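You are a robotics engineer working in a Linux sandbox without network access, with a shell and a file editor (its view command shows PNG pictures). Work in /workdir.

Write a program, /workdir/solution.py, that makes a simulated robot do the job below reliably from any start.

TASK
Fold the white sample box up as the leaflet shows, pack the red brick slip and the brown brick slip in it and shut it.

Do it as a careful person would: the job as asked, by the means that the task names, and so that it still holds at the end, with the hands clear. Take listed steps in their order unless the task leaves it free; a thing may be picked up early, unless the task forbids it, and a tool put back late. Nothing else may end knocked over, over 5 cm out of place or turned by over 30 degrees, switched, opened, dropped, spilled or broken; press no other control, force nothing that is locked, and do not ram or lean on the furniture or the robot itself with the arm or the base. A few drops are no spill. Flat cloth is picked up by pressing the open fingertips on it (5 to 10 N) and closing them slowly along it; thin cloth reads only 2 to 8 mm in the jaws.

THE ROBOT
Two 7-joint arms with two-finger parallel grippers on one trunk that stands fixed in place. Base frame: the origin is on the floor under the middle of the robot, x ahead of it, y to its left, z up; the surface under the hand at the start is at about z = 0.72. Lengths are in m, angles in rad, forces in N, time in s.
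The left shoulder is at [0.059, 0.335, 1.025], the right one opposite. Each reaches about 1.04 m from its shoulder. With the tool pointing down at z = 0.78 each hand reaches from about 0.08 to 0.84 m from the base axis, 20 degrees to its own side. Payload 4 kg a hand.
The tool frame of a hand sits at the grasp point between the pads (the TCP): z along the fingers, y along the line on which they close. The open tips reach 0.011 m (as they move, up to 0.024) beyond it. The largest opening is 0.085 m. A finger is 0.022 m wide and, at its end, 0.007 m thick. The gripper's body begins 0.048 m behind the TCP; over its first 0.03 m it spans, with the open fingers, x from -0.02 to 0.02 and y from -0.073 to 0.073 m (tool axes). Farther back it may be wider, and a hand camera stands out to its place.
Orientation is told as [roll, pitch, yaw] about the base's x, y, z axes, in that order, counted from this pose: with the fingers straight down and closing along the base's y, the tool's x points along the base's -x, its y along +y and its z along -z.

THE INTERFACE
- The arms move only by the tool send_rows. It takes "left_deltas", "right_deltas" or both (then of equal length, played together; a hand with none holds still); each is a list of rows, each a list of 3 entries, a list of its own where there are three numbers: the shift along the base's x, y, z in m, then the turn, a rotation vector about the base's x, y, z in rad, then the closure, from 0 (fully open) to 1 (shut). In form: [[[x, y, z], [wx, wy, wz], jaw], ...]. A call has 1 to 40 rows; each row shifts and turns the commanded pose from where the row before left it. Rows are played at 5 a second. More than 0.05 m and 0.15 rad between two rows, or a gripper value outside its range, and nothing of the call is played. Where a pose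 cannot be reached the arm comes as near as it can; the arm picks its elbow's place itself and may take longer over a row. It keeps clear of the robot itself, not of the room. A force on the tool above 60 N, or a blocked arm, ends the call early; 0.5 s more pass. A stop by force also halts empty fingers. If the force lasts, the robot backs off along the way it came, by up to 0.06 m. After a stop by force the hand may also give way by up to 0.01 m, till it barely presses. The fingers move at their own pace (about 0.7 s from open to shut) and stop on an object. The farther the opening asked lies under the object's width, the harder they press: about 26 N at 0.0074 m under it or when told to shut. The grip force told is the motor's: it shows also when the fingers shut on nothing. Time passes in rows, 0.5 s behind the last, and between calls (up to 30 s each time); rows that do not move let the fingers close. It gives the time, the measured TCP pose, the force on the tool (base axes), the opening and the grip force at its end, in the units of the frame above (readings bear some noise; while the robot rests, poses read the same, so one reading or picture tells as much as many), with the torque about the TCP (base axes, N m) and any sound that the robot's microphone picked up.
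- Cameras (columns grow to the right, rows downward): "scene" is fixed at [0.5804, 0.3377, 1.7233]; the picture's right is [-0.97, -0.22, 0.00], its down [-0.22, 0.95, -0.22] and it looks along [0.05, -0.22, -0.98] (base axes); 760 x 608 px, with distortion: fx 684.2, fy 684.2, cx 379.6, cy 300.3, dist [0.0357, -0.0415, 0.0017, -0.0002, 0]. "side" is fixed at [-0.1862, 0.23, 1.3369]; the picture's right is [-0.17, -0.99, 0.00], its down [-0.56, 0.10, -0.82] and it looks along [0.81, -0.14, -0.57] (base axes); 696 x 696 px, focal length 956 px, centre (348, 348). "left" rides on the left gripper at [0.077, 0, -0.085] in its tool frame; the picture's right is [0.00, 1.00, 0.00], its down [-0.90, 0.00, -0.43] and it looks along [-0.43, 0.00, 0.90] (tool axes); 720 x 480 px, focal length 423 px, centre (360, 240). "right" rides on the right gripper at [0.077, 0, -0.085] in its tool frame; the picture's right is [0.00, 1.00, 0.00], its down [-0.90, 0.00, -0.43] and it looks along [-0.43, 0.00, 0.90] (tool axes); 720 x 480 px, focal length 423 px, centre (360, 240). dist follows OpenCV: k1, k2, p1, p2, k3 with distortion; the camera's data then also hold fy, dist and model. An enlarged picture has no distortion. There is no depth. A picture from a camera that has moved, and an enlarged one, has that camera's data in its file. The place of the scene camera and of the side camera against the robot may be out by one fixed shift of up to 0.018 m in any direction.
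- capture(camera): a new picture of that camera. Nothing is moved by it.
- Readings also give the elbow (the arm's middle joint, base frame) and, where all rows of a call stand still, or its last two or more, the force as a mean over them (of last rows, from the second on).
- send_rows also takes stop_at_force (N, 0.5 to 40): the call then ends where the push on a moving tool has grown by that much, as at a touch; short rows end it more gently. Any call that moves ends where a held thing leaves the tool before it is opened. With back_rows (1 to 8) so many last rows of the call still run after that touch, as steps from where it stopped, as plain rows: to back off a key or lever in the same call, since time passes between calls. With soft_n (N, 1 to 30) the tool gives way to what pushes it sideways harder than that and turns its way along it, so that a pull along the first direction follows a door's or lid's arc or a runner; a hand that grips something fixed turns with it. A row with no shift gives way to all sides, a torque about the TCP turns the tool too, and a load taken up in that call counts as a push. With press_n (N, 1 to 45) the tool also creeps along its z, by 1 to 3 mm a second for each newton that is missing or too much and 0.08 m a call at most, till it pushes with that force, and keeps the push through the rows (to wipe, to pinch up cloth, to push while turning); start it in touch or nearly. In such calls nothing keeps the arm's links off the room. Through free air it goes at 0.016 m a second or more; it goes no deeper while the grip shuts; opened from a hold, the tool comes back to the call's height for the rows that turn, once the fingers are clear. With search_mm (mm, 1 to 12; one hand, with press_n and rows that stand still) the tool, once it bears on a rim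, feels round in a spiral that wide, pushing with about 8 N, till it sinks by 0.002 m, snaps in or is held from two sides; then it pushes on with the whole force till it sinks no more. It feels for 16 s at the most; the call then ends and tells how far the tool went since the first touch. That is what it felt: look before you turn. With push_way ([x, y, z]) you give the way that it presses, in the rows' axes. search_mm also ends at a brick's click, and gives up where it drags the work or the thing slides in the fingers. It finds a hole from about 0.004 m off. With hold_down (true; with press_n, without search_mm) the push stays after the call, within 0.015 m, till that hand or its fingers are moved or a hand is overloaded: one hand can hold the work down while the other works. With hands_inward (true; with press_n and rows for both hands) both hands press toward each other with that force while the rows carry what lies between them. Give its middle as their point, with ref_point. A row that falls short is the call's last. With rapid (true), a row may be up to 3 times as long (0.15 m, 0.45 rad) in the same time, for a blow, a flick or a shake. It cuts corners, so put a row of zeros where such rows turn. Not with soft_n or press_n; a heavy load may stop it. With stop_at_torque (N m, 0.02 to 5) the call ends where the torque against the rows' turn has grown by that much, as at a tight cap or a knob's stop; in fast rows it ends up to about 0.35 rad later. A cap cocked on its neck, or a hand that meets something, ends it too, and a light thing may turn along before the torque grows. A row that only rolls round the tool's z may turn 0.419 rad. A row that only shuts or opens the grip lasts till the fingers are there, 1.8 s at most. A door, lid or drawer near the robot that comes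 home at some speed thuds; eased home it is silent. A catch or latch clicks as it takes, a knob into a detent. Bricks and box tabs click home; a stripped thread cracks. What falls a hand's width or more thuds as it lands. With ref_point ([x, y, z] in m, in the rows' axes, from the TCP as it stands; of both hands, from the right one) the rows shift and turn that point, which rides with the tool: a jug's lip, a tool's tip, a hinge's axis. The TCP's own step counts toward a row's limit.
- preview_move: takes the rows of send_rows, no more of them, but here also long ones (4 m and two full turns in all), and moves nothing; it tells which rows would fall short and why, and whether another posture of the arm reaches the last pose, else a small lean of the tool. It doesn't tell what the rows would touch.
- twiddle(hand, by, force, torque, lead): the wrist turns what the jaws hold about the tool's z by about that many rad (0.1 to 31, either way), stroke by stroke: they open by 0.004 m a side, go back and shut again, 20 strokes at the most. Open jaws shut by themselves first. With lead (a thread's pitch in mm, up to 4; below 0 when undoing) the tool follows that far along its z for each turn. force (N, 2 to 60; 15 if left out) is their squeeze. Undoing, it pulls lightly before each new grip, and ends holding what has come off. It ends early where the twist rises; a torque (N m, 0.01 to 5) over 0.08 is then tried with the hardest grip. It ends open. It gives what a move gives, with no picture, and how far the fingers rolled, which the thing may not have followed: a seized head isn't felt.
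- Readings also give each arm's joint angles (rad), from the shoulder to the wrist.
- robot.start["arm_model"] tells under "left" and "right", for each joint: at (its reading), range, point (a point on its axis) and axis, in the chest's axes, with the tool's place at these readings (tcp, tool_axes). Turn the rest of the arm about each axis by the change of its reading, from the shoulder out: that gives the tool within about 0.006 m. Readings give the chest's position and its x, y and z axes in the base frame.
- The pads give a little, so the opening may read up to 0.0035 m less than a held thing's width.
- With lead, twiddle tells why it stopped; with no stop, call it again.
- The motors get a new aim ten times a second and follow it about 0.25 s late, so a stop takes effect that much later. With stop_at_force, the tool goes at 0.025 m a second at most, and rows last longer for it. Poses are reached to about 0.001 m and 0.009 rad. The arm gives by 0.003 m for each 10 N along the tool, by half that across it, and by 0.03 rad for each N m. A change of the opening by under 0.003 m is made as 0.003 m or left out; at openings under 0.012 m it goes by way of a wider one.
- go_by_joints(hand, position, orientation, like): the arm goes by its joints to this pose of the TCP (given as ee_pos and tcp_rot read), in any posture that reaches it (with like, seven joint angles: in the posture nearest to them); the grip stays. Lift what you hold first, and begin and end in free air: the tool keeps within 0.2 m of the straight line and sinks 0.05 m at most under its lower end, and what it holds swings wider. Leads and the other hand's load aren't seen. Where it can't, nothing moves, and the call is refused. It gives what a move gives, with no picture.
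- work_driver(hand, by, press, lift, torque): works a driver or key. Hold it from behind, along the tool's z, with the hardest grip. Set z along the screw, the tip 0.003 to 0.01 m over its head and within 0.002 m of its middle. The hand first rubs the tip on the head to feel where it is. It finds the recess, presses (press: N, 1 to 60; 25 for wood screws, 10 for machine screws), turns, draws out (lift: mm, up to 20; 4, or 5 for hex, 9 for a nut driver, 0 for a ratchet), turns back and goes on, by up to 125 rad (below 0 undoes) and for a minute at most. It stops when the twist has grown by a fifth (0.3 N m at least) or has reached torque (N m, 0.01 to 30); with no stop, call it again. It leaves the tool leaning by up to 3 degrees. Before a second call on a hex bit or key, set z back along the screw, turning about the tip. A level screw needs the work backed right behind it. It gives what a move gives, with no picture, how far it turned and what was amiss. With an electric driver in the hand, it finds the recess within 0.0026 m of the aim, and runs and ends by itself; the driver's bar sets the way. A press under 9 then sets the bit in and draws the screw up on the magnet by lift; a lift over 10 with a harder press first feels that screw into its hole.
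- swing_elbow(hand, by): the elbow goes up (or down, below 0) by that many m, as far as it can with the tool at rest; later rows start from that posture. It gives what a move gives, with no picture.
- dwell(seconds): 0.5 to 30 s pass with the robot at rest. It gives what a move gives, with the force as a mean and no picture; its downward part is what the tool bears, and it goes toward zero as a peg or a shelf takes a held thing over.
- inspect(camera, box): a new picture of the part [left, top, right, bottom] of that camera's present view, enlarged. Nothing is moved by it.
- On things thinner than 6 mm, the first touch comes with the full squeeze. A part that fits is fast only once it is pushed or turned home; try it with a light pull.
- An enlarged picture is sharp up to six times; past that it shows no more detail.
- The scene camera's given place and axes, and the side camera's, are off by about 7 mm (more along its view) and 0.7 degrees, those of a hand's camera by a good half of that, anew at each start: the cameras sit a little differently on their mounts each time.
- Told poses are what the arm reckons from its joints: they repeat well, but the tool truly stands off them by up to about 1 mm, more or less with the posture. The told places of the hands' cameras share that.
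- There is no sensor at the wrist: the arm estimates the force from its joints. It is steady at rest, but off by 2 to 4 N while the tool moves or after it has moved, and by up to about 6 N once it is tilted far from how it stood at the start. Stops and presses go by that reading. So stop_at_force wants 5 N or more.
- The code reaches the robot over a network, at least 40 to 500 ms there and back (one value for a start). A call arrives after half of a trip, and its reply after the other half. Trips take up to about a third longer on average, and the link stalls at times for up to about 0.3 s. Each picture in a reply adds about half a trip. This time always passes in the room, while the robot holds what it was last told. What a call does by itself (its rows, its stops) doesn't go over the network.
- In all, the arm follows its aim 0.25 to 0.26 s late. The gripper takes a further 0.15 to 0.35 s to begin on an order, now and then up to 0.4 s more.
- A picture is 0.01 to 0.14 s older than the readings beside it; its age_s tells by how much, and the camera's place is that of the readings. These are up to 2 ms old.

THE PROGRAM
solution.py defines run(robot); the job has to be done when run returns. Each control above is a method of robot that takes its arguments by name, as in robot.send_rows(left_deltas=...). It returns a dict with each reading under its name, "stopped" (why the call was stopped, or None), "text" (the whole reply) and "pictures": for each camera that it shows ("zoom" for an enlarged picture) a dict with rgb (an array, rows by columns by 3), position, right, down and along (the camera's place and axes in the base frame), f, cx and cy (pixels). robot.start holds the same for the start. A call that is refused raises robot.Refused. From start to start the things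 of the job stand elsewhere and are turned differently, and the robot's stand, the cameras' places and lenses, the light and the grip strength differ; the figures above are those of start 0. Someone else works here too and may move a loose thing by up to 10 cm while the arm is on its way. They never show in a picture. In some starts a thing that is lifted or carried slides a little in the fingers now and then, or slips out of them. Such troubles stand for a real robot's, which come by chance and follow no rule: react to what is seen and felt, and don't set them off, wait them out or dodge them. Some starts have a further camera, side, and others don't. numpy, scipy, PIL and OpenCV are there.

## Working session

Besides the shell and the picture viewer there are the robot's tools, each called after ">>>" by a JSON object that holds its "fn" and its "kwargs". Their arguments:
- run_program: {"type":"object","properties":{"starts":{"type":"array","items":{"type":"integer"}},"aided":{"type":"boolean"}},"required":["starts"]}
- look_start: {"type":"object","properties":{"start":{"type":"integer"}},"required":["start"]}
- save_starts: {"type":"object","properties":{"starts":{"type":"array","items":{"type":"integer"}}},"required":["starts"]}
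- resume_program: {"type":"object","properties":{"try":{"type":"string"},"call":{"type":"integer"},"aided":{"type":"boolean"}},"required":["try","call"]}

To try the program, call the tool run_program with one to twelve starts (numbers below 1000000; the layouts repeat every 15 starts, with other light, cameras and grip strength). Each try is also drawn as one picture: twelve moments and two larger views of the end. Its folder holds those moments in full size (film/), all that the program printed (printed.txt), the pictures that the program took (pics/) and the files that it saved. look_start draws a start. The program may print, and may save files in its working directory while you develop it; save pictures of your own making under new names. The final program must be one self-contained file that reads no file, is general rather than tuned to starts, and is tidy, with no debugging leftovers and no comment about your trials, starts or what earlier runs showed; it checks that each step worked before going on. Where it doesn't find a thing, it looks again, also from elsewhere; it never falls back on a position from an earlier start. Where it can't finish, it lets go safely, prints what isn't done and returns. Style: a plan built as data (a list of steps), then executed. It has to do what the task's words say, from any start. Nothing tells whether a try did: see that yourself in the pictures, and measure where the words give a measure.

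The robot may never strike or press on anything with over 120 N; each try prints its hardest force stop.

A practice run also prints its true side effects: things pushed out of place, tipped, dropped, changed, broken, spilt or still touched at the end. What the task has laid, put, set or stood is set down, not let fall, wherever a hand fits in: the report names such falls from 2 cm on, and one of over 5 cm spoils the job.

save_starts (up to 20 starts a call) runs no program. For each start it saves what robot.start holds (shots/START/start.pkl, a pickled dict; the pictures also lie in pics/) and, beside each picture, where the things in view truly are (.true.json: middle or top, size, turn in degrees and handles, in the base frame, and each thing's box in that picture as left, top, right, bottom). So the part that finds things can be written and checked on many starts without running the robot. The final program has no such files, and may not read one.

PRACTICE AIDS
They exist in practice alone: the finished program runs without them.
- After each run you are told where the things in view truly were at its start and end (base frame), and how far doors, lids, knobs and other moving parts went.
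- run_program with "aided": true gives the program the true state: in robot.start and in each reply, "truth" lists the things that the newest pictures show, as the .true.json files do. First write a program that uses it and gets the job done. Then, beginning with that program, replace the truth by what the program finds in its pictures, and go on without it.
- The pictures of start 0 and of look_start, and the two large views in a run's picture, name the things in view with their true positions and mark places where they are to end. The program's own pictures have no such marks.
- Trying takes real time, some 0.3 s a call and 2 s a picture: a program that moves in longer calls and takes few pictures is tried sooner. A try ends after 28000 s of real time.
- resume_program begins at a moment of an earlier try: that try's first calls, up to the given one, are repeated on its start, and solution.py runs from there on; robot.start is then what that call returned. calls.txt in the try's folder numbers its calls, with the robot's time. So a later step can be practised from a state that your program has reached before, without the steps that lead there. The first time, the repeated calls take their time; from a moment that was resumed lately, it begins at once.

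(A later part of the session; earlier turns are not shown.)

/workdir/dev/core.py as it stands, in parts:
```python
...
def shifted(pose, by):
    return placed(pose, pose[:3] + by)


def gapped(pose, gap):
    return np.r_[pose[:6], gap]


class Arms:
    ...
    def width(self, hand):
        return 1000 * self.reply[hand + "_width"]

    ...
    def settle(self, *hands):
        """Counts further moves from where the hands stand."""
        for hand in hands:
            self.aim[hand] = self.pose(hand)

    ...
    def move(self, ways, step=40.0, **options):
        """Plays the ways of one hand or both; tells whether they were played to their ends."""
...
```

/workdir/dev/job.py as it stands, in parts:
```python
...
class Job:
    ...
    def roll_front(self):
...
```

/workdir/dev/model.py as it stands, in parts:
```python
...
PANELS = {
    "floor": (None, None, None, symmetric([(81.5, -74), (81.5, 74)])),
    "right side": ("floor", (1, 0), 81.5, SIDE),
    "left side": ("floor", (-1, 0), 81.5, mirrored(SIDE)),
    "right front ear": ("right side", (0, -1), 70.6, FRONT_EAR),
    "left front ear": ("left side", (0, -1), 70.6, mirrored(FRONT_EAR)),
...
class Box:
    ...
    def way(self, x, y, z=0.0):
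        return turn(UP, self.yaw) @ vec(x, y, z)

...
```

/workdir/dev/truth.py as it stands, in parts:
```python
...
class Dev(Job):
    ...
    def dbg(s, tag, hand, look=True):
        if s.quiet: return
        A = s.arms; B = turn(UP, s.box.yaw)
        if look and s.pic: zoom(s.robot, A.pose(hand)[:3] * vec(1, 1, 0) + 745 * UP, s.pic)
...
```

```bash
cd /workdir; cat dev/dbg.py dev/truth.py dev/e2.py dev/e5.py dev/b.sh dev/off.py dev/fake.py dev/m.py dev/vis.py
```

```text
import pickle, atexit
class Spy:
    """dev only: logs every reply, keeps the truth"""
    def __init__(s, robot):
        s.r = robot; s.start = robot.start; s.T = {}; s.log = []; s.Refused = robot.Refused; s.n = 0; s.note(robot.start)
    def note(s, r):
        for t in r.get('truth') or []: s.T[t['name'].replace('white sample box ', '')] = t
    def __getattr__(s, name):
        def call(**kw):
            r = getattr(s.r, name)(**kw); s.note(r); s.n += 1
            ex = [l for l in r['text'].split('\n') if l and not l.startswith(('left_', 'right_', 'time_s', 'chest', 'stops so far', 'left joints', 'right joints'))]
            if ex and name not in ('capture', 'inspect'): print('  [%d %s]' % (s.n, name), ' | '.join(ex)[:300])
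            if r.get('stopped'): print('  STOPPED', r['stopped'])
            return r
        return call
    def ang(s, only=None):
        return ' '.join('%s=%.0f' % (''.join(w[0] for w in k.split()) if k != 'lid' else 'lid', t['now']) for k, t in sorted(s.T.items()) if 'now' in t and abs(t['now']) > 0.7 and (only is None or any(o in k for o in only)))
def r1(a): return np.round(np.asarray(a, float), 1).tolist()
def zoom(robot, p, n=58, cam='side'):
    if not hasattr(zoom, cam): setattr(zoom, cam, robot.start['pictures'][cam] if cam in robot.start['pictures'] else robot.capture(camera=cam)['pictures'][cam])
    c = getattr(zoom, cam)
    d = np.asarray(p) / 1000 - c['position']; u = c['cx'] + c['f'] * (d @ c['right']) / (d @ c['along']); v = c['cy'] + c['f'] * (d @ c['down']) / (d @ c['along'])
    h, w = c['rgb'].shape[:2]; u = np.clip(u, n, w - n); v = np.clip(v, n, h - n)
    return robot.inspect(camera=cam, box=[int(u - n), int(v - n), int(u + n), int(v + n)])

ARM = {'left': {'at': [-0.23876, 0.31154, -0.525, 1.51006, 0.15603, 1.36205, 2.84419], 'point': [[0.06, 0.33, -0.1284], [0.0587, 0.3352, 0.0], [0.1199, 0.3567, 0.2003], [0.1809, 0.3658, 0.4015], [0.3742, 0.2999, 0.3593], [0.4732, 0.2693, 0.3374], [0.4731, 0.2688, 0.1699]], 'axis': [[0.0, 0.0, -1.0], [-0.2364, 0.9716, 0.0], [0.2978, 0.0725, 0.9519], [0.2589, 0.9536, -0.1536], [0.9352, -0.2873, -0.207], [0.2933, 0.956, -0.0016], [-0.0002, -0.0017, -1.0]], 'tcp': [0.4731, 0.2686, 0.0279]}, 'right': {'at': [0.05061, 0.60371, -0.59132, 1.39225, 0.34156, 1.24651, 2.47139], 'point': [[0.06, -0.33, -0.1284], [0.0603, -0.3354, 0.0], [0.1799, -0.3357, 0.1732], [0.296, -0.3245, 0.3484], [0.448, -0.197, 0.2842], [0.5268, -0.1347, 0.2506], [0.5269, -0.1347, 0.0831]], 'axis': [[0.0, 0.0, 1.0], [-0.0506, 0.9987, 0.0], [-0.567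, -0.0287, -0.8233], [-0.5003, 0.806, 0.3164], [-0.7447, -0.5869, 0.3176], [-0.6193, 0.7851, -0.0012], [-0.0015, 0.0003, 1.0]], 'tcp': [0.5271, -0.1347, -0.0589]}}
def r0(a): return '[' + ','.join('%.0f' % v for v in a).replace('-0,', '0,') + ']'
def box_truth(robot):
    b = robot.T['white sample box']; return vec(1000 * b['centre'][0], 1000 * b['centre'][1], 720), b['yaw']
class Dev(Job):
    pic = 58; slow = False; quiet = False; only = None
    def __init__(s, robot):
        s.robot = robot = Spy(robot)
        if 'arm_model' not in robot.start: robot.start = {**robot.start, 'arm_model': ARM}
        Job.__init__(s, robot)
        for cam in ('scene', 'side'):
            if 'white sample box' not in robot.T: robot.capture(camera=cam)
        s.box = Box(*box_truth(robot)); s.retruth()
        l = robot.T.get('leaflet') or dict(centre=s.box.at(265, 60) / 1000, yaw=s.box.yaw - 90); c = 1000 * vec(*l['centre']); n = heading(l['yaw'] + 90)
        if n @ (s.box.origin - c) < 0: n = -n
        s.leaf = (vec(c[0], c[1], 720) + n * 96.5, n)
    def retruth(s):
        s.box.origin, s.box.yaw = box_truth(s.robot)
        for k, t in s.robot.T.items():
            if k in PANELS: s.box.angles[k] = t['now']
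    def room_from_things(s, balls):
        foot, n = s.leaf; d = balls - foot; a = np.radians(25)
        upv = UP * np.cos(a) - n * np.sin(a); nn = n * np.cos(a) + UP * np.sin(a)
        q = np.stack([np.maximum(abs(d @ np.cross(UP, n)) - 210, 0), np.maximum(d @ upv - 295, 0), np.maximum(d @ nn, 0)], -1)
        return (np.linalg.norm(q, axis=-1) - RADII).min(-1)
    def dbg(s, tag, hand, look=True):
        if s.quiet: return
        A = s.arms; B = turn(UP, s.box.yaw)
        if look and s.pic: zoom(s.robot, A.pose(hand)[:3] * vec(1, 1, 0) + 745 * UP, s.pic)
        print('#%d t=%.0f' % (s.robot.n, A.reply['time_s']), tag, hand[0], r0(s.box.local(A.pose(hand)[:3])), 'F' + r0(A.force(hand) @ B), 'H%.0f' % A.force(other(hand))[2],
              'e%.0f,%.0f,%.0f' % (*s.box.local(box_truth(s.robot)[0])[:2], box_truth(s.robot)[1] - s.box.yaw), s.changed())
    seen = {}
    def changed(s):
        now = dict(w.split('=') for w in s.robot.ang().split()); out = ' '.join(k + '=' + now.get(k, '0') for k in sorted({**s.seen, **now}) if now.get(k) != s.seen.get(k)); s.seen = now
        return out
def run(robot):
    J = Dev(robot); J.pic = 80
    for name, k, end in (('left side', -1, 163), ('right side', 1, 163)):
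        J.fold_flap(name, 39.5, (0, 0), 21, [(-k * x, 0) for x in (0, 25)], end, 950)
    J.retruth()
    for name, end in (('right back ear', 166), ('right front ear', 160), ('left front ear', 160), ('left back ear', 166)):
        J.fold_ear(name, end); J.retruth()
    J.raise_front()
def run(robot):
    J = Dev(robot); J.pic = 70
    J.box.angles.update({k: 64 if 'side' in k else 85 for k in PANELS if 'side' in k or 'ear' in k})
    J.roll_front()
#!/bin/sh
cd /workdir; cat dev/core.py dev/model.py dev/plan.py dev/job.py dev/dbg.py dev/truth.py dev/$1.py > solution.py; python3 -c "import ast;ast.parse(open('solution.py').read())"; date
import sys,time; sys.path.insert(0,'dev'); sys.path.insert(0,'.'); from fake import Fake
import solution as S
S.Dev.dbg=lambda *a,**k:None; S.Dev.retruth=lambda s:None
for n in (eval(sys.argv[1]) if len(sys.argv)>1 else range(15)):
    t=time.time(); print(n); f=Fake(n)
    try: S.run(f)
    except S.Failed as e: print('FAILED',e)
    print('  cpu %.1f robot %.0f'%(time.time()-t,f.r['time_s']))
# offline stand-in for the robot: kinematics only, for trying the planner
import pickle, json, glob, numpy as np
from scipy.spatial.transform import Rotation
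class Fake:
    class Refused(Exception): pass
    def __init__(s,n):
        s.start=pickle.load(open('/workdir/shots/%d/start.pkl'%n,'rb')); T=[]
        for f in glob.glob('/workdir/shots/%d/pics/*.true.json'%n): t=json.load(open(f)); T+=t if isinstance(t,list) else t['things']
        s.start['truth']=T; s.r={k:v for k,v in s.start.items() if k!='pictures'}; s.r['stopped']=None; s.r['text']=''
    def capture(s,**k): return s.start
    def send_rows(s,**k):
        s.r=dict(s.r)
        for h in('left','right'):
            for d,w,j in k.get(h+'_deltas',[]):
                assert np.linalg.norm(d)<=0.05 and np.linalg.norm(w)<=0.15,(d,w)
                s.r[h+'_ee_pos']=(np.array(s.r[h+'_ee_pos'])+d).tolist()
                s.r[h+'_tcp_rot']=(Rotation.from_rotvec(w)*Rotation.from_euler('xyz',s.r[h+'_tcp_rot'])).as_euler('xyz').tolist()
        s.r['time_s']+=0.8+0.2*max(len(k.get(h+'_deltas',[])) for h in('left','right'))
        return s.r
import sys,cv2,numpy as np,glob
# montage: m.py run pattern cols width [indices]
d=sorted(glob.glob('runs/*'))[-1] if sys.argv[1]=='-' else glob.glob('runs/'+sys.argv[1]+'*')[0]
f=sorted(glob.glob(d+'/'+('' if '/' in sys.argv[2] else 'pics/')+sys.argv[2]+'.png')); cols=int(sys.argv[3]); w=int(sys.argv[4])
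if len(sys.argv)>5: f=[f[i] for i in eval(sys.argv[5])] if ':' not in sys.argv[5] else eval('f['+sys.argv[5]+']')
ims=[]
for x in f:
    i=cv2.imread(x); i=cv2.resize(i,(w,int(w*i.shape[0]/i.shape[1])),interpolation=cv2.INTER_AREA); cv2.putText(i,x.split('/')[-1][:-4],(3,14),0,0.5,(0,255,0),1); ims.append(i)
h=max(i.shape[0] for i in ims); ims=[np.pad(i,((0,h-i.shape[0]),(0,0),(0,0))) for i in ims]
while len(ims)%cols: ims.append(ims[0]*0)
cv2.imwrite('v/a.png',np.vstack([np.hstack(ims[i:i+cols]) for i in range(0,len(ims),cols)])); print(d,len(f))
import numpy as np, cv2, json, glob
def load(path):
    c=json.load(open(path[:-4]+'.json')); c={k:(np.array(v) if isinstance(v,list) else v) for k,v in c.items()}
    c['rgb']=cv2.imread(path)[:,:,::-1]; return c
def project(c,P):
    d=np.asarray(P,float)-c['position']; z=d@c['along']; x=d@c['right']/z; y=d@c['down']/z
    if c.get('dist') is not None:
        k1,k2,p1,p2,k3=c['dist']; r=x*x+y*y; g=1+r*(k1+r*(k2+r*k3))
        x,y=x*g+2*p1*x*y+p2*(r+2*x*x),y*g+p1*(r+2*y*y)+2*p2*x*y
    return np.stack([c['cx']+c['f']*x,c['cy']+c.get('fy',c['f'])*y],-1)
def rect(c,o,a,xr,yr,z,s):
    # image: columns = box y, rows = box x
    X,Y=np.meshgrid(np.arange(xr[0],xr[1],1/s),np.arange(yr[0],yr[1],1/s),indexing='ij')
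    P=np.stack([o[0]+(np.cos(a)*X-np.sin(a)*Y)/1000,o[1]+(np.sin(a)*X+np.cos(a)*Y)/1000,0*X+z],-1)
    uv=project(c,P).astype(np.float32)-0.5
    return cv2.remap(np.ascontiguousarray(c['rgb']),uv[...,0],uv[...,1],cv2.INTER_CUBIC)
```

```bash
cd /workdir; dev/b.sh e2; python3 dev/off.py "[0]"
```

```text
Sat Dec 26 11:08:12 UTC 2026
0
  share left [-140.0, 0.0, 2.0] [10.6, 18.2, -33.0, 0.0] hold [25.0, -0.0, 9.9] [-0.0, -32.0, -60.0, 0.0] room 31.9
  share right [140.0, -0.0, 2.0] [-5.7, -10.6, -33.0, 0.0] hold [-25.0, 0.0, 9.9] [0.0, 32.0, 120.0, 0.0] room 33.1
  share left [116.7, 66.6, 11.0] [6.4, 24.5, 147.0, 0.0] hold [-25.0, -20.0, 5.4] [-0.0, -12.0, -30.0, 0.0] room 36.2
  share right [115.6, -68.2, 11.0] [-8.7, -13.4, -33.0, 0.0] hold [-25.0, 20.0, 5.7] [0.0, 12.0, 120.0, 0.0] room 44.6
  share right [-116.7, -66.6, 11.0] [-8.7, -13.4, -33.0, 0.0] hold [25.0, 20.0, 5.7] [10.4, 6.0, 60.0, 0.0] room 36.4
  share left [-115.6, 68.2, 11.0] [8.7, 13.4, -33.0, 0.0] hold [25.0, -20.0, 5.4] [-6.0, -10.4, -60.0, 0.0] room 36.2
  share right [-0.0, -167.1, 0.4] [-0.5, -0.8, 57.0, 0.0] hold [-0.0, 58.0, 5.7] [10.4, 6.0, 0.0, 0.0] room 40.6
  cpu 3.0 robot 133
```

View /workdir/start0/pics/000_side.png

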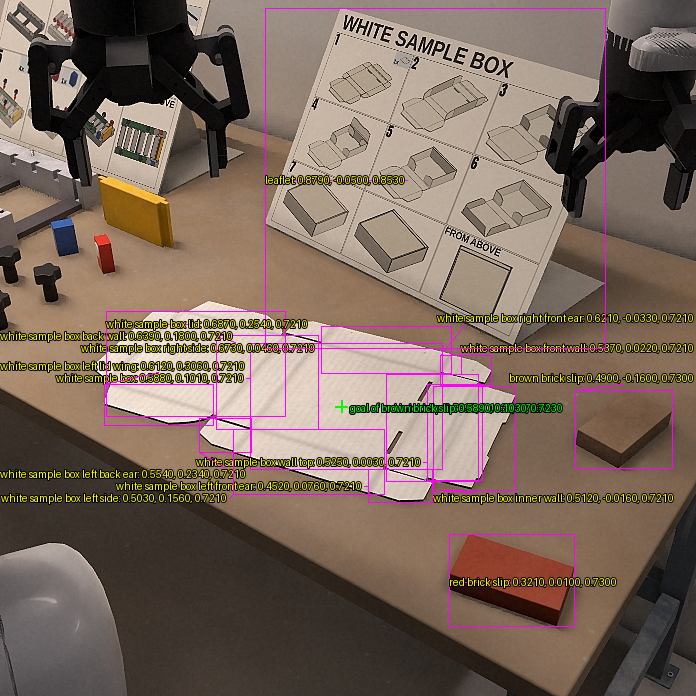

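>>> {"fn": "run_program", "kwargs": {"starts": [0], "aided": true}}

```text
start 0: the program ran to its end; ended at 143 s after 66 calls; force stops 0; side effects: none; picture: runs/036_start0/film.png
truly, at the start (base frame, m): white sample box middle [0.588, 0.101, 0.721], turned -33.0 degrees; red brick slip middle [0.321, 0.01, 0.73], turned -124.0 degrees; white sample box inside top [0.589, 0.103, 0.723], turned -33.0 degrees; brown brick slip middle [0.49, -0.16, 0.73], turned 125.0 degrees; white sample box inner wall middle [0.512, -0.016, 0.721], turned to 0.0 degrees (shut 90.0, open 0.0); white sample box wall top middle [0.525, 0.003, 0.721], turned to 0.0 degrees (shut 90.0, open 0.0); white sample box right front ear middle [0.621, -0.033, 0.721], turned to 0.0 degrees (shut 90.0, open 0.0); white sample box front wall middle [0.537, 0.022, 0.721], turned to -0.0 degrees (shut 90.0, open 0.0); white sample box left front ear middle [0.452, 0.076, 0.721], turned to 0.0 degrees (shut 90.0, open 0.0); white sample box right side middle [0.673, 0.046, 0.721], turned to 0.0 degrees (shut 90.0, open 0.0); white sample box left back ear middle [0.554, 0.234, 0.721], turned to 0.0 degrees (shut 90.0, open 0.0); white sample box left side middle [0.503, 0.156, 0.721], turned to 0.0 degrees (shut 90.0, open 0.0); white sample box left lid wing middle [0.612, 0.306, 0.721], turned to 0.0 degrees (shut 90.0, open 0.0); white sample box back wall middle [0.639, 0.18, 0.721], turned to -0.0 degrees (shut 90.0, open 0.0); leaflet middle [0.879, -0.05, 0.853], turned -144.0 degrees; white sample box lid middle [0.687, 0.254, 0.721], turned to 0.0 degrees (shut 90.0, open 0.0)
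truly, at the end (base frame, m): white sample box middle [0.584, 0.103, 0.721], turned -33.0 degrees; red brick slip middle [0.321, 0.01, 0.73], turned -124.0 degrees; white sample box inside top [0.585, 0.104, 0.723], turned -33.0 degrees; brown brick slip middle [0.49, -0.16, 0.73], turned 125.0 degrees; white sample box left back ear middle [0.568, 0.198, 0.746], turned to 87.9 degrees (shut 90.0, open 0.0); white sample box back wall middle [0.635, 0.182, 0.722], turned to 0.0 degrees (shut 90.0, open 0.0); white sample box inner wall middle [0.523, 0.008, 0.757], turned to 75.1 degrees (shut 90.0, open 0.0); white sample box wall top middle [0.523, 0.007, 0.736], turned to 5.6 degrees (shut 90.0, open 0.0); white sample box right back ear middle [0.677, 0.13, 0.745], turned to 84.7 degrees (shut 90.0, open 0.0); white sample box front wall middle [0.534, 0.025, 0.728], turned to 20.0 degrees (shut 90.0, open 0.0); white sample box left side middle [0.512, 0.15, 0.74], turned to 74.9 degrees (shut 90.0, open 0.0); white sample box right front ear middle [0.596, 0.007, 0.745], turned to 81.8 degrees (shut 90.0, open 0.0); white sample box left front ear middle [0.491, 0.075, 0.746], turned to 83.0 degrees (shut 90.0, open 0.0); white sample box right side middle [0.656, 0.057, 0.741], turned to 79.4 degrees (shut 90.0, open 0.0); white sample box lid middle [0.683, 0.256, 0.722], turned to -0.0 degrees (shut 90.0, open 0.0); white sample box left lid wing middle [0.607, 0.308, 0.722], turned to 0.0 degrees (shut 90.0, open 0.0)
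truly, parts that move: white sample box inner wall turns from 90 (shut) to 0 (open) degrees: 0 at the start, 0 to 101.1 on the way, 75.1 at the end; white sample box wall top turns from 90 (shut) to 0 (open) degrees: 0 at the start, 0 to 17 on the way, 5.6 at the end; white sample box right front ear turns from 90 (shut) to 0 (open) degrees: 0 at the start, -78.1 to 155.1 on the way, 81.8 at the end; white sample box front wall turns from 90 (shut) to 0 (open) degrees: -0 at the start, -0.1 to 46.8 on the way, 20 at the end; white sample box left front ear turns from 90 (shut) to 0 (open) degrees: 0 at the start, -67.1 to 159.8 on the way, 83 at the end; white sample box right side turns from 90 (shut) to 0 (open) degrees: 0 at the start, 0 to 161.1 on the way, 79.4 at the end; white sample box left back ear turns from 90 (shut) to 0 (open) degrees: 0 at the start, -67 to 164.1 on the way, 87.9 at the end; white sample box left side turns from 90 (shut) to 0 (open) degrees: 0 at the start, 0 to 158.4 on the way, 74.9 at the end
  share left [-140.0, 0.0, 2.0] [10.6, 18.2, -33.0, 0.0] hold [25.0, -0.0, 9.9] [-0.0, -32.0, -60.0, 0.0] room 31.9
#4 t=12 edge [-81.1, 0.0] l [-132,1,2] F[-19,-1,1] H34 e-1,1,0 
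#6 t=13 lift l [-113,2,24] F[0,0,1] H34 e-0,1,0 ls=8
#8 t=20 over l [-64,0,16] F[-8,0,25] H34 e-1,1,0 lbe=-67 lfe=-67 ls=158
#11 t=25 done l [-116,1,54] F[-1,0,-0] H0 e-0,1,0 lbe=-36 lfe=-36 ls=82
  share right [140.0, -0.0, 2.0] [-10.6, -18.2, 147.0, 0.0] hold [-25.0, 0.0, 9.9] [0.0, 32.0, 120.0, 0.0] room 31.9
#15 t=36 edge [82.0, 0.0] r [133,-1,2] F[22,-3,4] H38 e-0,1,0 
#17 t=37 lift r [126,-2,22] F[21,-1,4] H39 e-2,1,0 rs=30
#19 t=45 over r [65,0,14] F[11,2,29] H39 e-0,1,0 rbe=-78 rfe=-78 rs=161
#22 t=50 done r [117,1,53] F[0,1,2] H-0 e-0,1,0 rbe=-38 rfe=-38 rs=85
  share left [115.5, 66.8, 11.0] [2.0, 17.8, -33.0, 0.0] hold [-25.0, -20.0, 4.5] [-6.0, -10.4, 150.0, 0.0] room 39.6
#26 t=65 over l [63,47,15] F[0,1,-0] H37 e-0,1,0 rbe=162 rs=81
#29 t=70 done l [76,98,54] F[-1,1,-0] H0 e-0,-1,0 rbe=85
  share right [116.4, -68.0, 11.0] [-8.7, -13.4, 147.0, 0.0] hold [-25.0, 20.0, 4.5] [6.0, 10.4, -30.0, 0.0] room 35.0
#33 t=81 over r [61,-51,13] F[-2,-1,3] H32 e1,1,0 rfe=155 rs=80
#36 t=85 done r [75,-98,52] F[1,0,1] H-1 e0,1,0 rfe=82 rs=79
  share right [-117.2, -66.5, 11.0] [-8.7, -13.4, 147.0, 0.0] hold [25.0, 20.0, 5.4] [0.0, 12.0, -30.0, 0.0] room 37.6
#40 t=95 over r [-60,-50,13] F[2,0,1] H35 e1,0,0 lfe=160 ls=80
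#43 t=99 done r [-74,-97,53] F[1,0,-1] H-1 e0,-0,0 lfe=83
  share left [-116.9, 67.9, 11.0] [8.7, 13.4, -33.0, 0.0] hold [25.0, -20.0, 4.5] [-6.0, -10.4, 150.0, 0.0] room 33.1
#47 t=110 over l [-63,48,14] F[0,0,1] H35 e1,0,0 lbe=164 ls=75
#50 t=114 done l [-74,98,53] F[-2,0,0] H-2 e1,0,0 lbe=88
  share right [-0.0, -167.1, 0.4] [-0.5, -0.8, 57.0, 0.0] hold [-15.0, 58.0, 5.4] [6.0, 10.4, -60.0, 0.0] room 38.5
#54 t=124 edge [-0.3, -0.5, 0.8] r [2,-168,1] F[-1,-21,4] H37 e1,-0,0 
#56 t=126 lift r [2,-161,25] F[3,-18,4] H37 e1,-0,0 iw=18 wt=17
#59 t=135 creased r [0,-121,32] F[-2,0,1] H37 e0,1,0 fw=1 iw=101 wt=8
#61 t=138 apex r [2,-132,2] F[2,-17,4] H37 e0,1,0 fw=0 iw=85 wt=6
#63 t=140 prised r [2,-115,35] F[2,-12,7] H37 e0,1,0 fw=47 iw=77 wt=8
#66 t=143 done r [3,-147,61] F[1,0,-1] H-1 e0,-1,0 fw=20 iw=75 wt=6
```

```bash
cd /workdir; cat > dev/e5.py <<'EOF'
def run(robot):
    J = Dev(robot); J.pic = 70
    J.box.angles.update({k: 77 if 'side' in k else 84 for k in PANELS if 'side' in k or 'ear' in k})
    J.roll_front()
EOF
dev/b.sh e5; python3 dev/off.py "[0]"
```

```text
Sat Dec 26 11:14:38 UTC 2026
0
  share right [0.0, -70.6, 14.0] [5.0, -3.3, 147.0, 0.0] hold [-15.0, 58.0, 5.4] [6.0, 10.4, -60.0, 0.0] room 39.3
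  cpu 0.4 robot 27
```

>>> {"fn": "resume_program", "kwargs": {"try": "036_start0", "call": 66, "aided": true}}

```text
start 0: the program ran to its end; ended at 171 s after 24 calls; force stops 0; side effects: samples is still touched; samples front is still touched; samples inner is still touched; picture: runs/037_start0/film.png
truly, at the start (base frame, m): white sample box middle [0.588, 0.101, 0.721], turned -33.0 degrees; red brick slip middle [0.321, 0.01, 0.73], turned -124.0 degrees; white sample box inside top [0.589, 0.103, 0.723], turned -33.0 degrees; brown brick slip middle [0.49, -0.16, 0.73], turned 125.0 degrees; white sample box inner wall middle [0.512, -0.016, 0.721], turned to 0.0 degrees (shut 90.0, open 0.0); white sample box wall top middle [0.525, 0.003, 0.721], turned to 0.0 degrees (shut 90.0, open 0.0); white sample box right front ear middle [0.621, -0.033, 0.721], turned to 0.0 degrees (shut 90.0, open 0.0); white sample box front wall middle [0.537, 0.022, 0.721], turned to -0.0 degrees (shut 90.0, open 0.0); white sample box left front ear middle [0.452, 0.076, 0.721], turned to 0.0 degrees (shut 90.0, open 0.0); white sample box right side middle [0.673, 0.046, 0.721], turned to 0.0 degrees (shut 90.0, open 0.0); white sample box left back ear middle [0.554, 0.234, 0.721], turned to 0.0 degrees (shut 90.0, open 0.0); white sample box left side middle [0.503, 0.156, 0.721], turned to 0.0 degrees (shut 90.0, open 0.0); white sample box left lid wing middle [0.612, 0.306, 0.721], turned to 0.0 degrees (shut 90.0, open 0.0); white sample box back wall middle [0.639, 0.18, 0.721], turned to -0.0 degrees (shut 90.0, open 0.0); leaflet middle [0.879, -0.05, 0.853], turned -144.0 degrees; white sample box lid middle [0.687, 0.254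, 0.721], turned to 0.0 degrees (shut 90.0, open 0.0)
truly, at the end (base frame, m): white sample box middle [0.586, 0.105, 0.721], turned -33.0 degrees; red brick slip middle [0.321, 0.01, 0.73], turned -124.0 degrees; white sample box inside top [0.587, 0.106, 0.723], turned -33.0 degrees; brown brick slip middle [0.49, -0.16, 0.73], turned 125.0 degrees; white sample box wall top middle [0.547, 0.043, 0.764], turned to 26.8 degrees (shut 90.0, open 0.0); white sample box inner wall middle [0.553, 0.054, 0.751], turned to 117.9 degrees (shut 90.0, open 0.0); white sample box front wall middle [0.546, 0.042, 0.741], turned to 89.5 degrees (shut 90.0, open 0.0); white sample box back wall middle [0.636, 0.184, 0.721], turned to 0.0 degrees (shut 90.0, open 0.0); white sample box left back ear middle [0.573, 0.198, 0.743], turned to 87.8 degrees (shut 90.0, open 0.0); white sample box right front ear middle [0.598, 0.013, 0.744], turned to 89.4 degrees (shut 90.0, open 0.0); white sample box right back ear middle [0.677, 0.133, 0.743], turned to 84.7 degrees (shut 90.0, open 0.0); white sample box left front ear middle [0.497, 0.077, 0.744], turned to 89.4 degrees (shut 90.0, open 0.0); white sample box left side middle [0.515, 0.15, 0.741], turned to 83.4 degrees (shut 90.0, open 0.0); white sample box right side middle [0.656, 0.059, 0.741], turned to 83.4 degrees (shut 90.0, open 0.0); white sample box lid middle [0.684, 0.258, 0.722], turned to -0.0 degrees (shut 90.0, open 0.0); white sample box left lid wing middle [0.608, 0.31, 0.722], turned to 0.0 degrees (shut 90.0, open 0.0)
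truly, parts that move: white sample box inner wall turns from 90 (shut) to 0 (open) degrees: 0 at the start, 0 to 117.9 on the way, 117.9 at the end; white sample box wall top turns from 90 (shut) to 0 (open) degrees: 0 at the start, 0 to 26.8 on the way, 26.8 at the end; white sample box right front ear turns from 90 (shut) to 0 (open) degrees: 0 at the start, -78.1 to 155.1 on the way, 89.4 at the end; white sample box front wall turns from 90 (shut) to 0 (open) degrees: -0 at the start, -0.1 to 93 on the way, 89.5 at the end; white sample box left front ear turns from 90 (shut) to 0 (open) degrees: 0 at the start, -67.1 to 159.8 on the way, 89.4 at the end; white sample box right side turns from 90 (shut) to 0 (open) degrees: 0 at the start, 0 to 161.1 on the way, 83.4 at the end; white sample box left back ear turns from 90 (shut) to 0 (open) degrees: 0 at the start, -67 to 164.1 on the way, 87.8 at the end; white sample box left side turns from 90 (shut) to 0 (open) degrees: 0 at the start, 0 to 158.4 on the way, 83.4 at the end
  share right [0.0, -70.6, 14.0] [10.1, -6.5, -33.0, 0.0] hold [-0.0, 58.0, 5.7] [0.0, 12.0, -60.0, 0.0] room 38.8
#10 t=159 (-75, 36, 38, 58) w=59.6 r [0,-49,56] F[1,-7,-1] H33 e-0,1,0 fw=92 iw=75 lbe=88 lfe=97 ls=75 rbe=85 rfe=100 rs=79 wt=6
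#12 t=161 (-75, 36, 38, 33) w=33.2 r [-1,-59,47] F[3,-3,2] H33 e-0,1,0 fw=93 lfe=101 rfe=106
#14 t=163 (-75, 29, 30, 30) w=31.9 r [-1,-60,36] F[0,-4,10] H33 e-0,1,0 fw=91 iw=96 lfe=91 ls=76 rfe=91 wt=7
  [15 send_rows] stopped in row 4 (right hand): the held thing left the tool; the commanded pose is now the measured one
  STOPPED stopped in row 4 (right hand): the held thing left the tool; the commanded pose is now the measured one
#16 t=165 (-75.5, 24, 20, 29) w=29.7 r [0,-59,37] F[0,-3,3] H2 e0,4,0 fw=90 iw=99 lfe=90 ls=77 rfe=90 wt=10
#18 t=167 (-75.5, 19, 9, 24) w=26.8 r [0,-59,33] F[-1,-4,30] H2 e0,4,0 fw=91 iw=106 lfe=92 ls=79 rfe=92 rs=80 wt=16
#20 t=168 (-75.5, 16, 2, 18) w=26.0 r [0,-59,32] F[0,-2,32] H2 e0,4,0 iw=110 lfe=91 ls=80 rfe=91 wt=18
#22 t=170 (-75.5, 14, 0, 13) w=23.5 r [0,-61,30] F[0,0,27] H2 e0,4,0 fw=90 iw=115 lfe=89 ls=82 rfe=89 rs=82 wt=21
#24 t=171 (-70.6, 14, 0, 0) w=21.6 r [0,-62,27] F[1,3,22] H3 e0,4,0 iw=118 ls=83 rs=83 wt=27
```

```bash
cd /workdir; python3 dev/m.py - '*zoom' 4 400
```

```text
runs/037_start0 9
```

View /workdir/v/a.png

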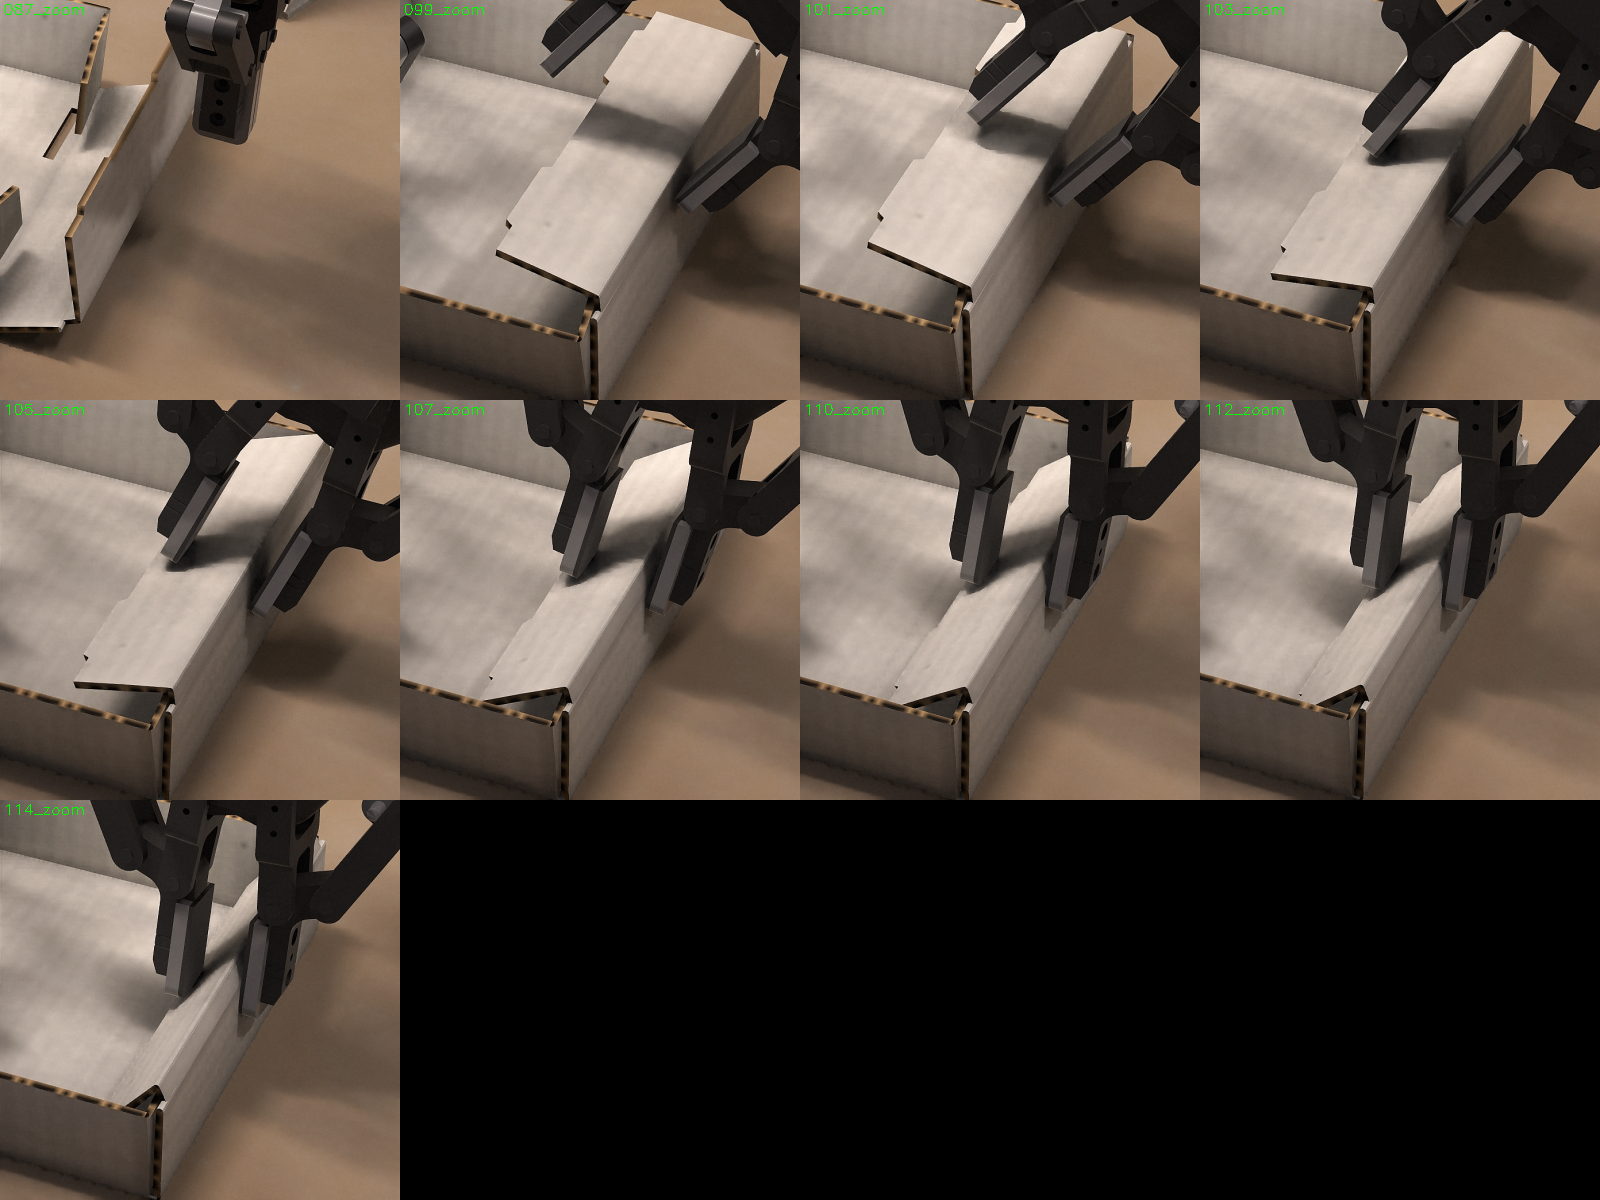

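```bash
cd /workdir; cat > dev/e6.py <<'EOF'
def run(robot):
    J = Dev(robot); J.pic = 60; A = J.arms; h = 'right'
    A.aim[h][6] = 0; A.settle(h)
    for dz, dy, gap in ((-3, 0, 0), (-3, 0, 0), (-3, 0, 0), (0, 0, 0), (-3, 0, 0), (0, 0, 0), (3, 0, 0), (3, 0, 0)):
        p = gapped(shifted(A.aim[h], J.box.way(0, dy, dz)), gap)
        A.move({h: [p] * 3}, step=3)
        J.dbg('w=%.1f g=%.0f' % (A.width(h), A.reply[h + '_grip_force']), h)
EOF
dev/b.sh e6; tail -8 runs/037_start0/calls.txt
```

```text
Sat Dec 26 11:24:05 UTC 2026
83 167.2 s send_rows
84 167.2 s inspect
85 168.2 s send_rows
86 168.3 s inspect
87 169.8 s send_rows
88 169.8 s inspect
89 171.3 s send_rows
90 171.4 s inspect
```

>>> {"fn": "resume_program", "kwargs": {"try": "037_start0", "call": 90, "aided": true}}

```text
start 0: the program ran to its end; ended at 182 s after 17 calls; force stops 0; side effects: samples is still touched; samples front is still touched; samples inner is still touched; picture: runs/038_start0/film.png
truly, at the start (base frame, m): white sample box middle [0.588, 0.101, 0.721], turned -33.0 degrees; red brick slip middle [0.321, 0.01, 0.73], turned -124.0 degrees; white sample box inside top [0.589, 0.103, 0.723], turned -33.0 degrees; brown brick slip middle [0.49, -0.16, 0.73], turned 125.0 degrees; white sample box inner wall middle [0.512, -0.016, 0.721], turned to 0.0 degrees (shut 90.0, open 0.0); white sample box wall top middle [0.525, 0.003, 0.721], turned to 0.0 degrees (shut 90.0, open 0.0); white sample box right front ear middle [0.621, -0.033, 0.721], turned to 0.0 degrees (shut 90.0, open 0.0); white sample box front wall middle [0.537, 0.022, 0.721], turned to -0.0 degrees (shut 90.0, open 0.0); white sample box left front ear middle [0.452, 0.076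, 0.721], turned to 0.0 degrees (shut 90.0, open 0.0); white sample box right side middle [0.673, 0.046, 0.721], turned to 0.0 degrees (shut 90.0, open 0.0); white sample box left back ear middle [0.554, 0.234, 0.721], turned to 0.0 degrees (shut 90.0, open 0.0); white sample box left side middle [0.503, 0.156, 0.721], turned to 0.0 degrees (shut 90.0, open 0.0); white sample box left lid wing middle [0.612, 0.306, 0.721], turned to 0.0 degrees (shut 90.0, open 0.0); white sample box back wall middle [0.639, 0.18, 0.721], turned to -0.0 degrees (shut 90.0, open 0.0); leaflet middle [0.879, -0.05, 0.853], turned -144.0 degrees; white sample box lid middle [0.687, 0.254, 0.721], turned to 0.0 degrees (shut 90.0, open 0.0)
truly, at the end (base frame, m): white sample box middle [0.586, 0.105, 0.721], turned -33.0 degrees; red brick slip middle [0.321, 0.01, 0.73], turned -124.0 degrees; white sample box inside top [0.587, 0.106, 0.723], turned -33.0 degrees; brown brick slip middle [0.49, -0.16, 0.73], turned 125.0 degrees; white sample box wall top middle [0.548, 0.045, 0.762], turned to 60.4 degrees (shut 90.0, open 0.0); white sample box inner wall middle [0.549, 0.048, 0.744], turned to 118.9 degrees (shut 90.0, open 0.0); white sample box front wall middle [0.546, 0.042, 0.741], turned to 90.6 degrees (shut 90.0, open 0.0); white sample box back wall middle [0.637, 0.184, 0.721], turned to 0.0 degrees (shut 90.0, open 0.0); white sample box right front ear middle [0.597, 0.014, 0.742], turned to 90.0 degrees (shut 90.0, open 0.0); white sample box left back ear middle [0.574, 0.197, 0.742], turned to 87.8 degrees (shut 90.0, open 0.0); white sample box left front ear middle [0.499, 0.077, 0.742], turned to 90.0 degrees (shut 90.0, open 0.0); white sample box right back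 ear middle [0.676, 0.133, 0.742], turned to 84.6 degrees (shut 90.0, open 0.0); white sample box left side middle [0.517, 0.149, 0.741], turned to 87.2 degrees (shut 90.0, open 0.0); white sample box right side middle [0.655, 0.06, 0.741], turned to 87.2 degrees (shut 90.0, open 0.0); white sample box lid middle [0.684, 0.258, 0.722], turned to -0.0 degrees (shut 90.0, open 0.0); white sample box left lid wing middle [0.609, 0.31, 0.722], turned to 0.0 degrees (shut 90.0, open 0.0)
truly, parts that move: white sample box inner wall turns from 90 (shut) to 0 (open) degrees: 0 at the start, 0 to 122 on the way, 118.9 at the end; white sample box wall top turns from 90 (shut) to 0 (open) degrees: 0 at the start, 0 to 60.4 on the way, 60.4 at the end; white sample box right front ear turns from 90 (shut) to 0 (open) degrees: 0 at the start, 0 to 106.2 on the way, 90 at the end; white sample box front wall turns from 90 (shut) to 0 (open) degrees: -0 at the start, -0 to 93 on the way, 90.6 at the end; white sample box left front ear turns from 90 (shut) to 0 (open) degrees: 0 at the start, 0 to 100.8 on the way, 90 at the end; white sample box right side turns from 90 (shut) to 0 (open) degrees: 0 at the start, 0 to 87.2 on the way, 87.2 at the end; white sample box left back ear turns from 90 (shut) to 0 (open) degrees: 0 at the start, 0 to 87.9 on the way, 87.8 at the end; white sample box left side turns from 90 (shut) to 0 (open) degrees: 0 at the start, 0 to 87.2 on the way, 87.2 at the end
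#3 t=173 w=18.5 g=20 r [0,-67,24] F[1,0,24] H3 e0,0,0 fw=90 iw=119 lbe=88 lfe=90 ls=85 rbe=85 rfe=90 rs=85 wt=36
#5 t=175 w=9.2 g=17 r [0,-71,16] F[0,-2,23] H2 e0,0,0 fw=91 iw=122 ls=87 rs=87 wt=57
#7 t=176 w=9.2 g=18 r [0,-71,15] F[-1,-3,26] H2 e0,0,0 iw=120 wt=59
#9 t=177 w=9.2 g=17 r [0,-71,15] F[-1,-3,26] H2 e0,0,0 iw=119 wt=60
#11 t=178 w=9.2 g=18 r [0,-71,12] F[0,-4,26] H3 e0,0,0 
#13 t=180 w=9.2 g=18 r [0,-71,12] F[0,-3,26] H2 e0,0,0 
#15 t=181 w=9.2 g=16 r [0,-71,12] F[1,0,20] H3 e0,0,0 
#17 t=182 w=9.2 g=18 r [0,-71,12] F[2,2,15] H3 e0,0,0
```

```bash
cd /workdir; python3 dev/m.py - '*zoom' 3 500 '[1,2,3,4,6,8]'; cat runs/038_start0/printed.txt | head -5; ls runs/038_start0 runs/038_start0/film
```

```text
runs/038_start0 6
#3 t=173 w=18.5 g=20 r [0,-67,24] F[1,0,24] H3 e0,0,0 fw=90 iw=119 lbe=88 lfe=90 ls=85 rbe=85 rfe=90 rs=85 wt=36
#5 t=175 w=9.2 g=17 r [0,-71,16] F[0,-2,23] H2 e0,0,0 fw=91 iw=122 ls=87 rs=87 wt=57
#7 t=176 w=9.2 g=18 r [0,-71,15] F[-1,-3,26] H2 e0,0,0 iw=120 wt=59
#9 t=177 w=9.2 g=17 r [0,-71,15] F[-1,-3,26] H2 e0,0,0 iw=119 wt=60
#11 t=178 w=9.2 g=18 r [0,-71,12] F[0,-4,26] H3 e0,0,0 
runs/038_start0:
calls.txt
film
film.png
pics
printed.txt
solution.py

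runs/038_start0/film:
00_143s.png
01_143s.png
02_153s.png
03_153s.png
04_161s.png
05_161s.png
06_170s.png
07_170s.png
08_180s.png
09_180s.png
10_182s.png
11_182s.png
```

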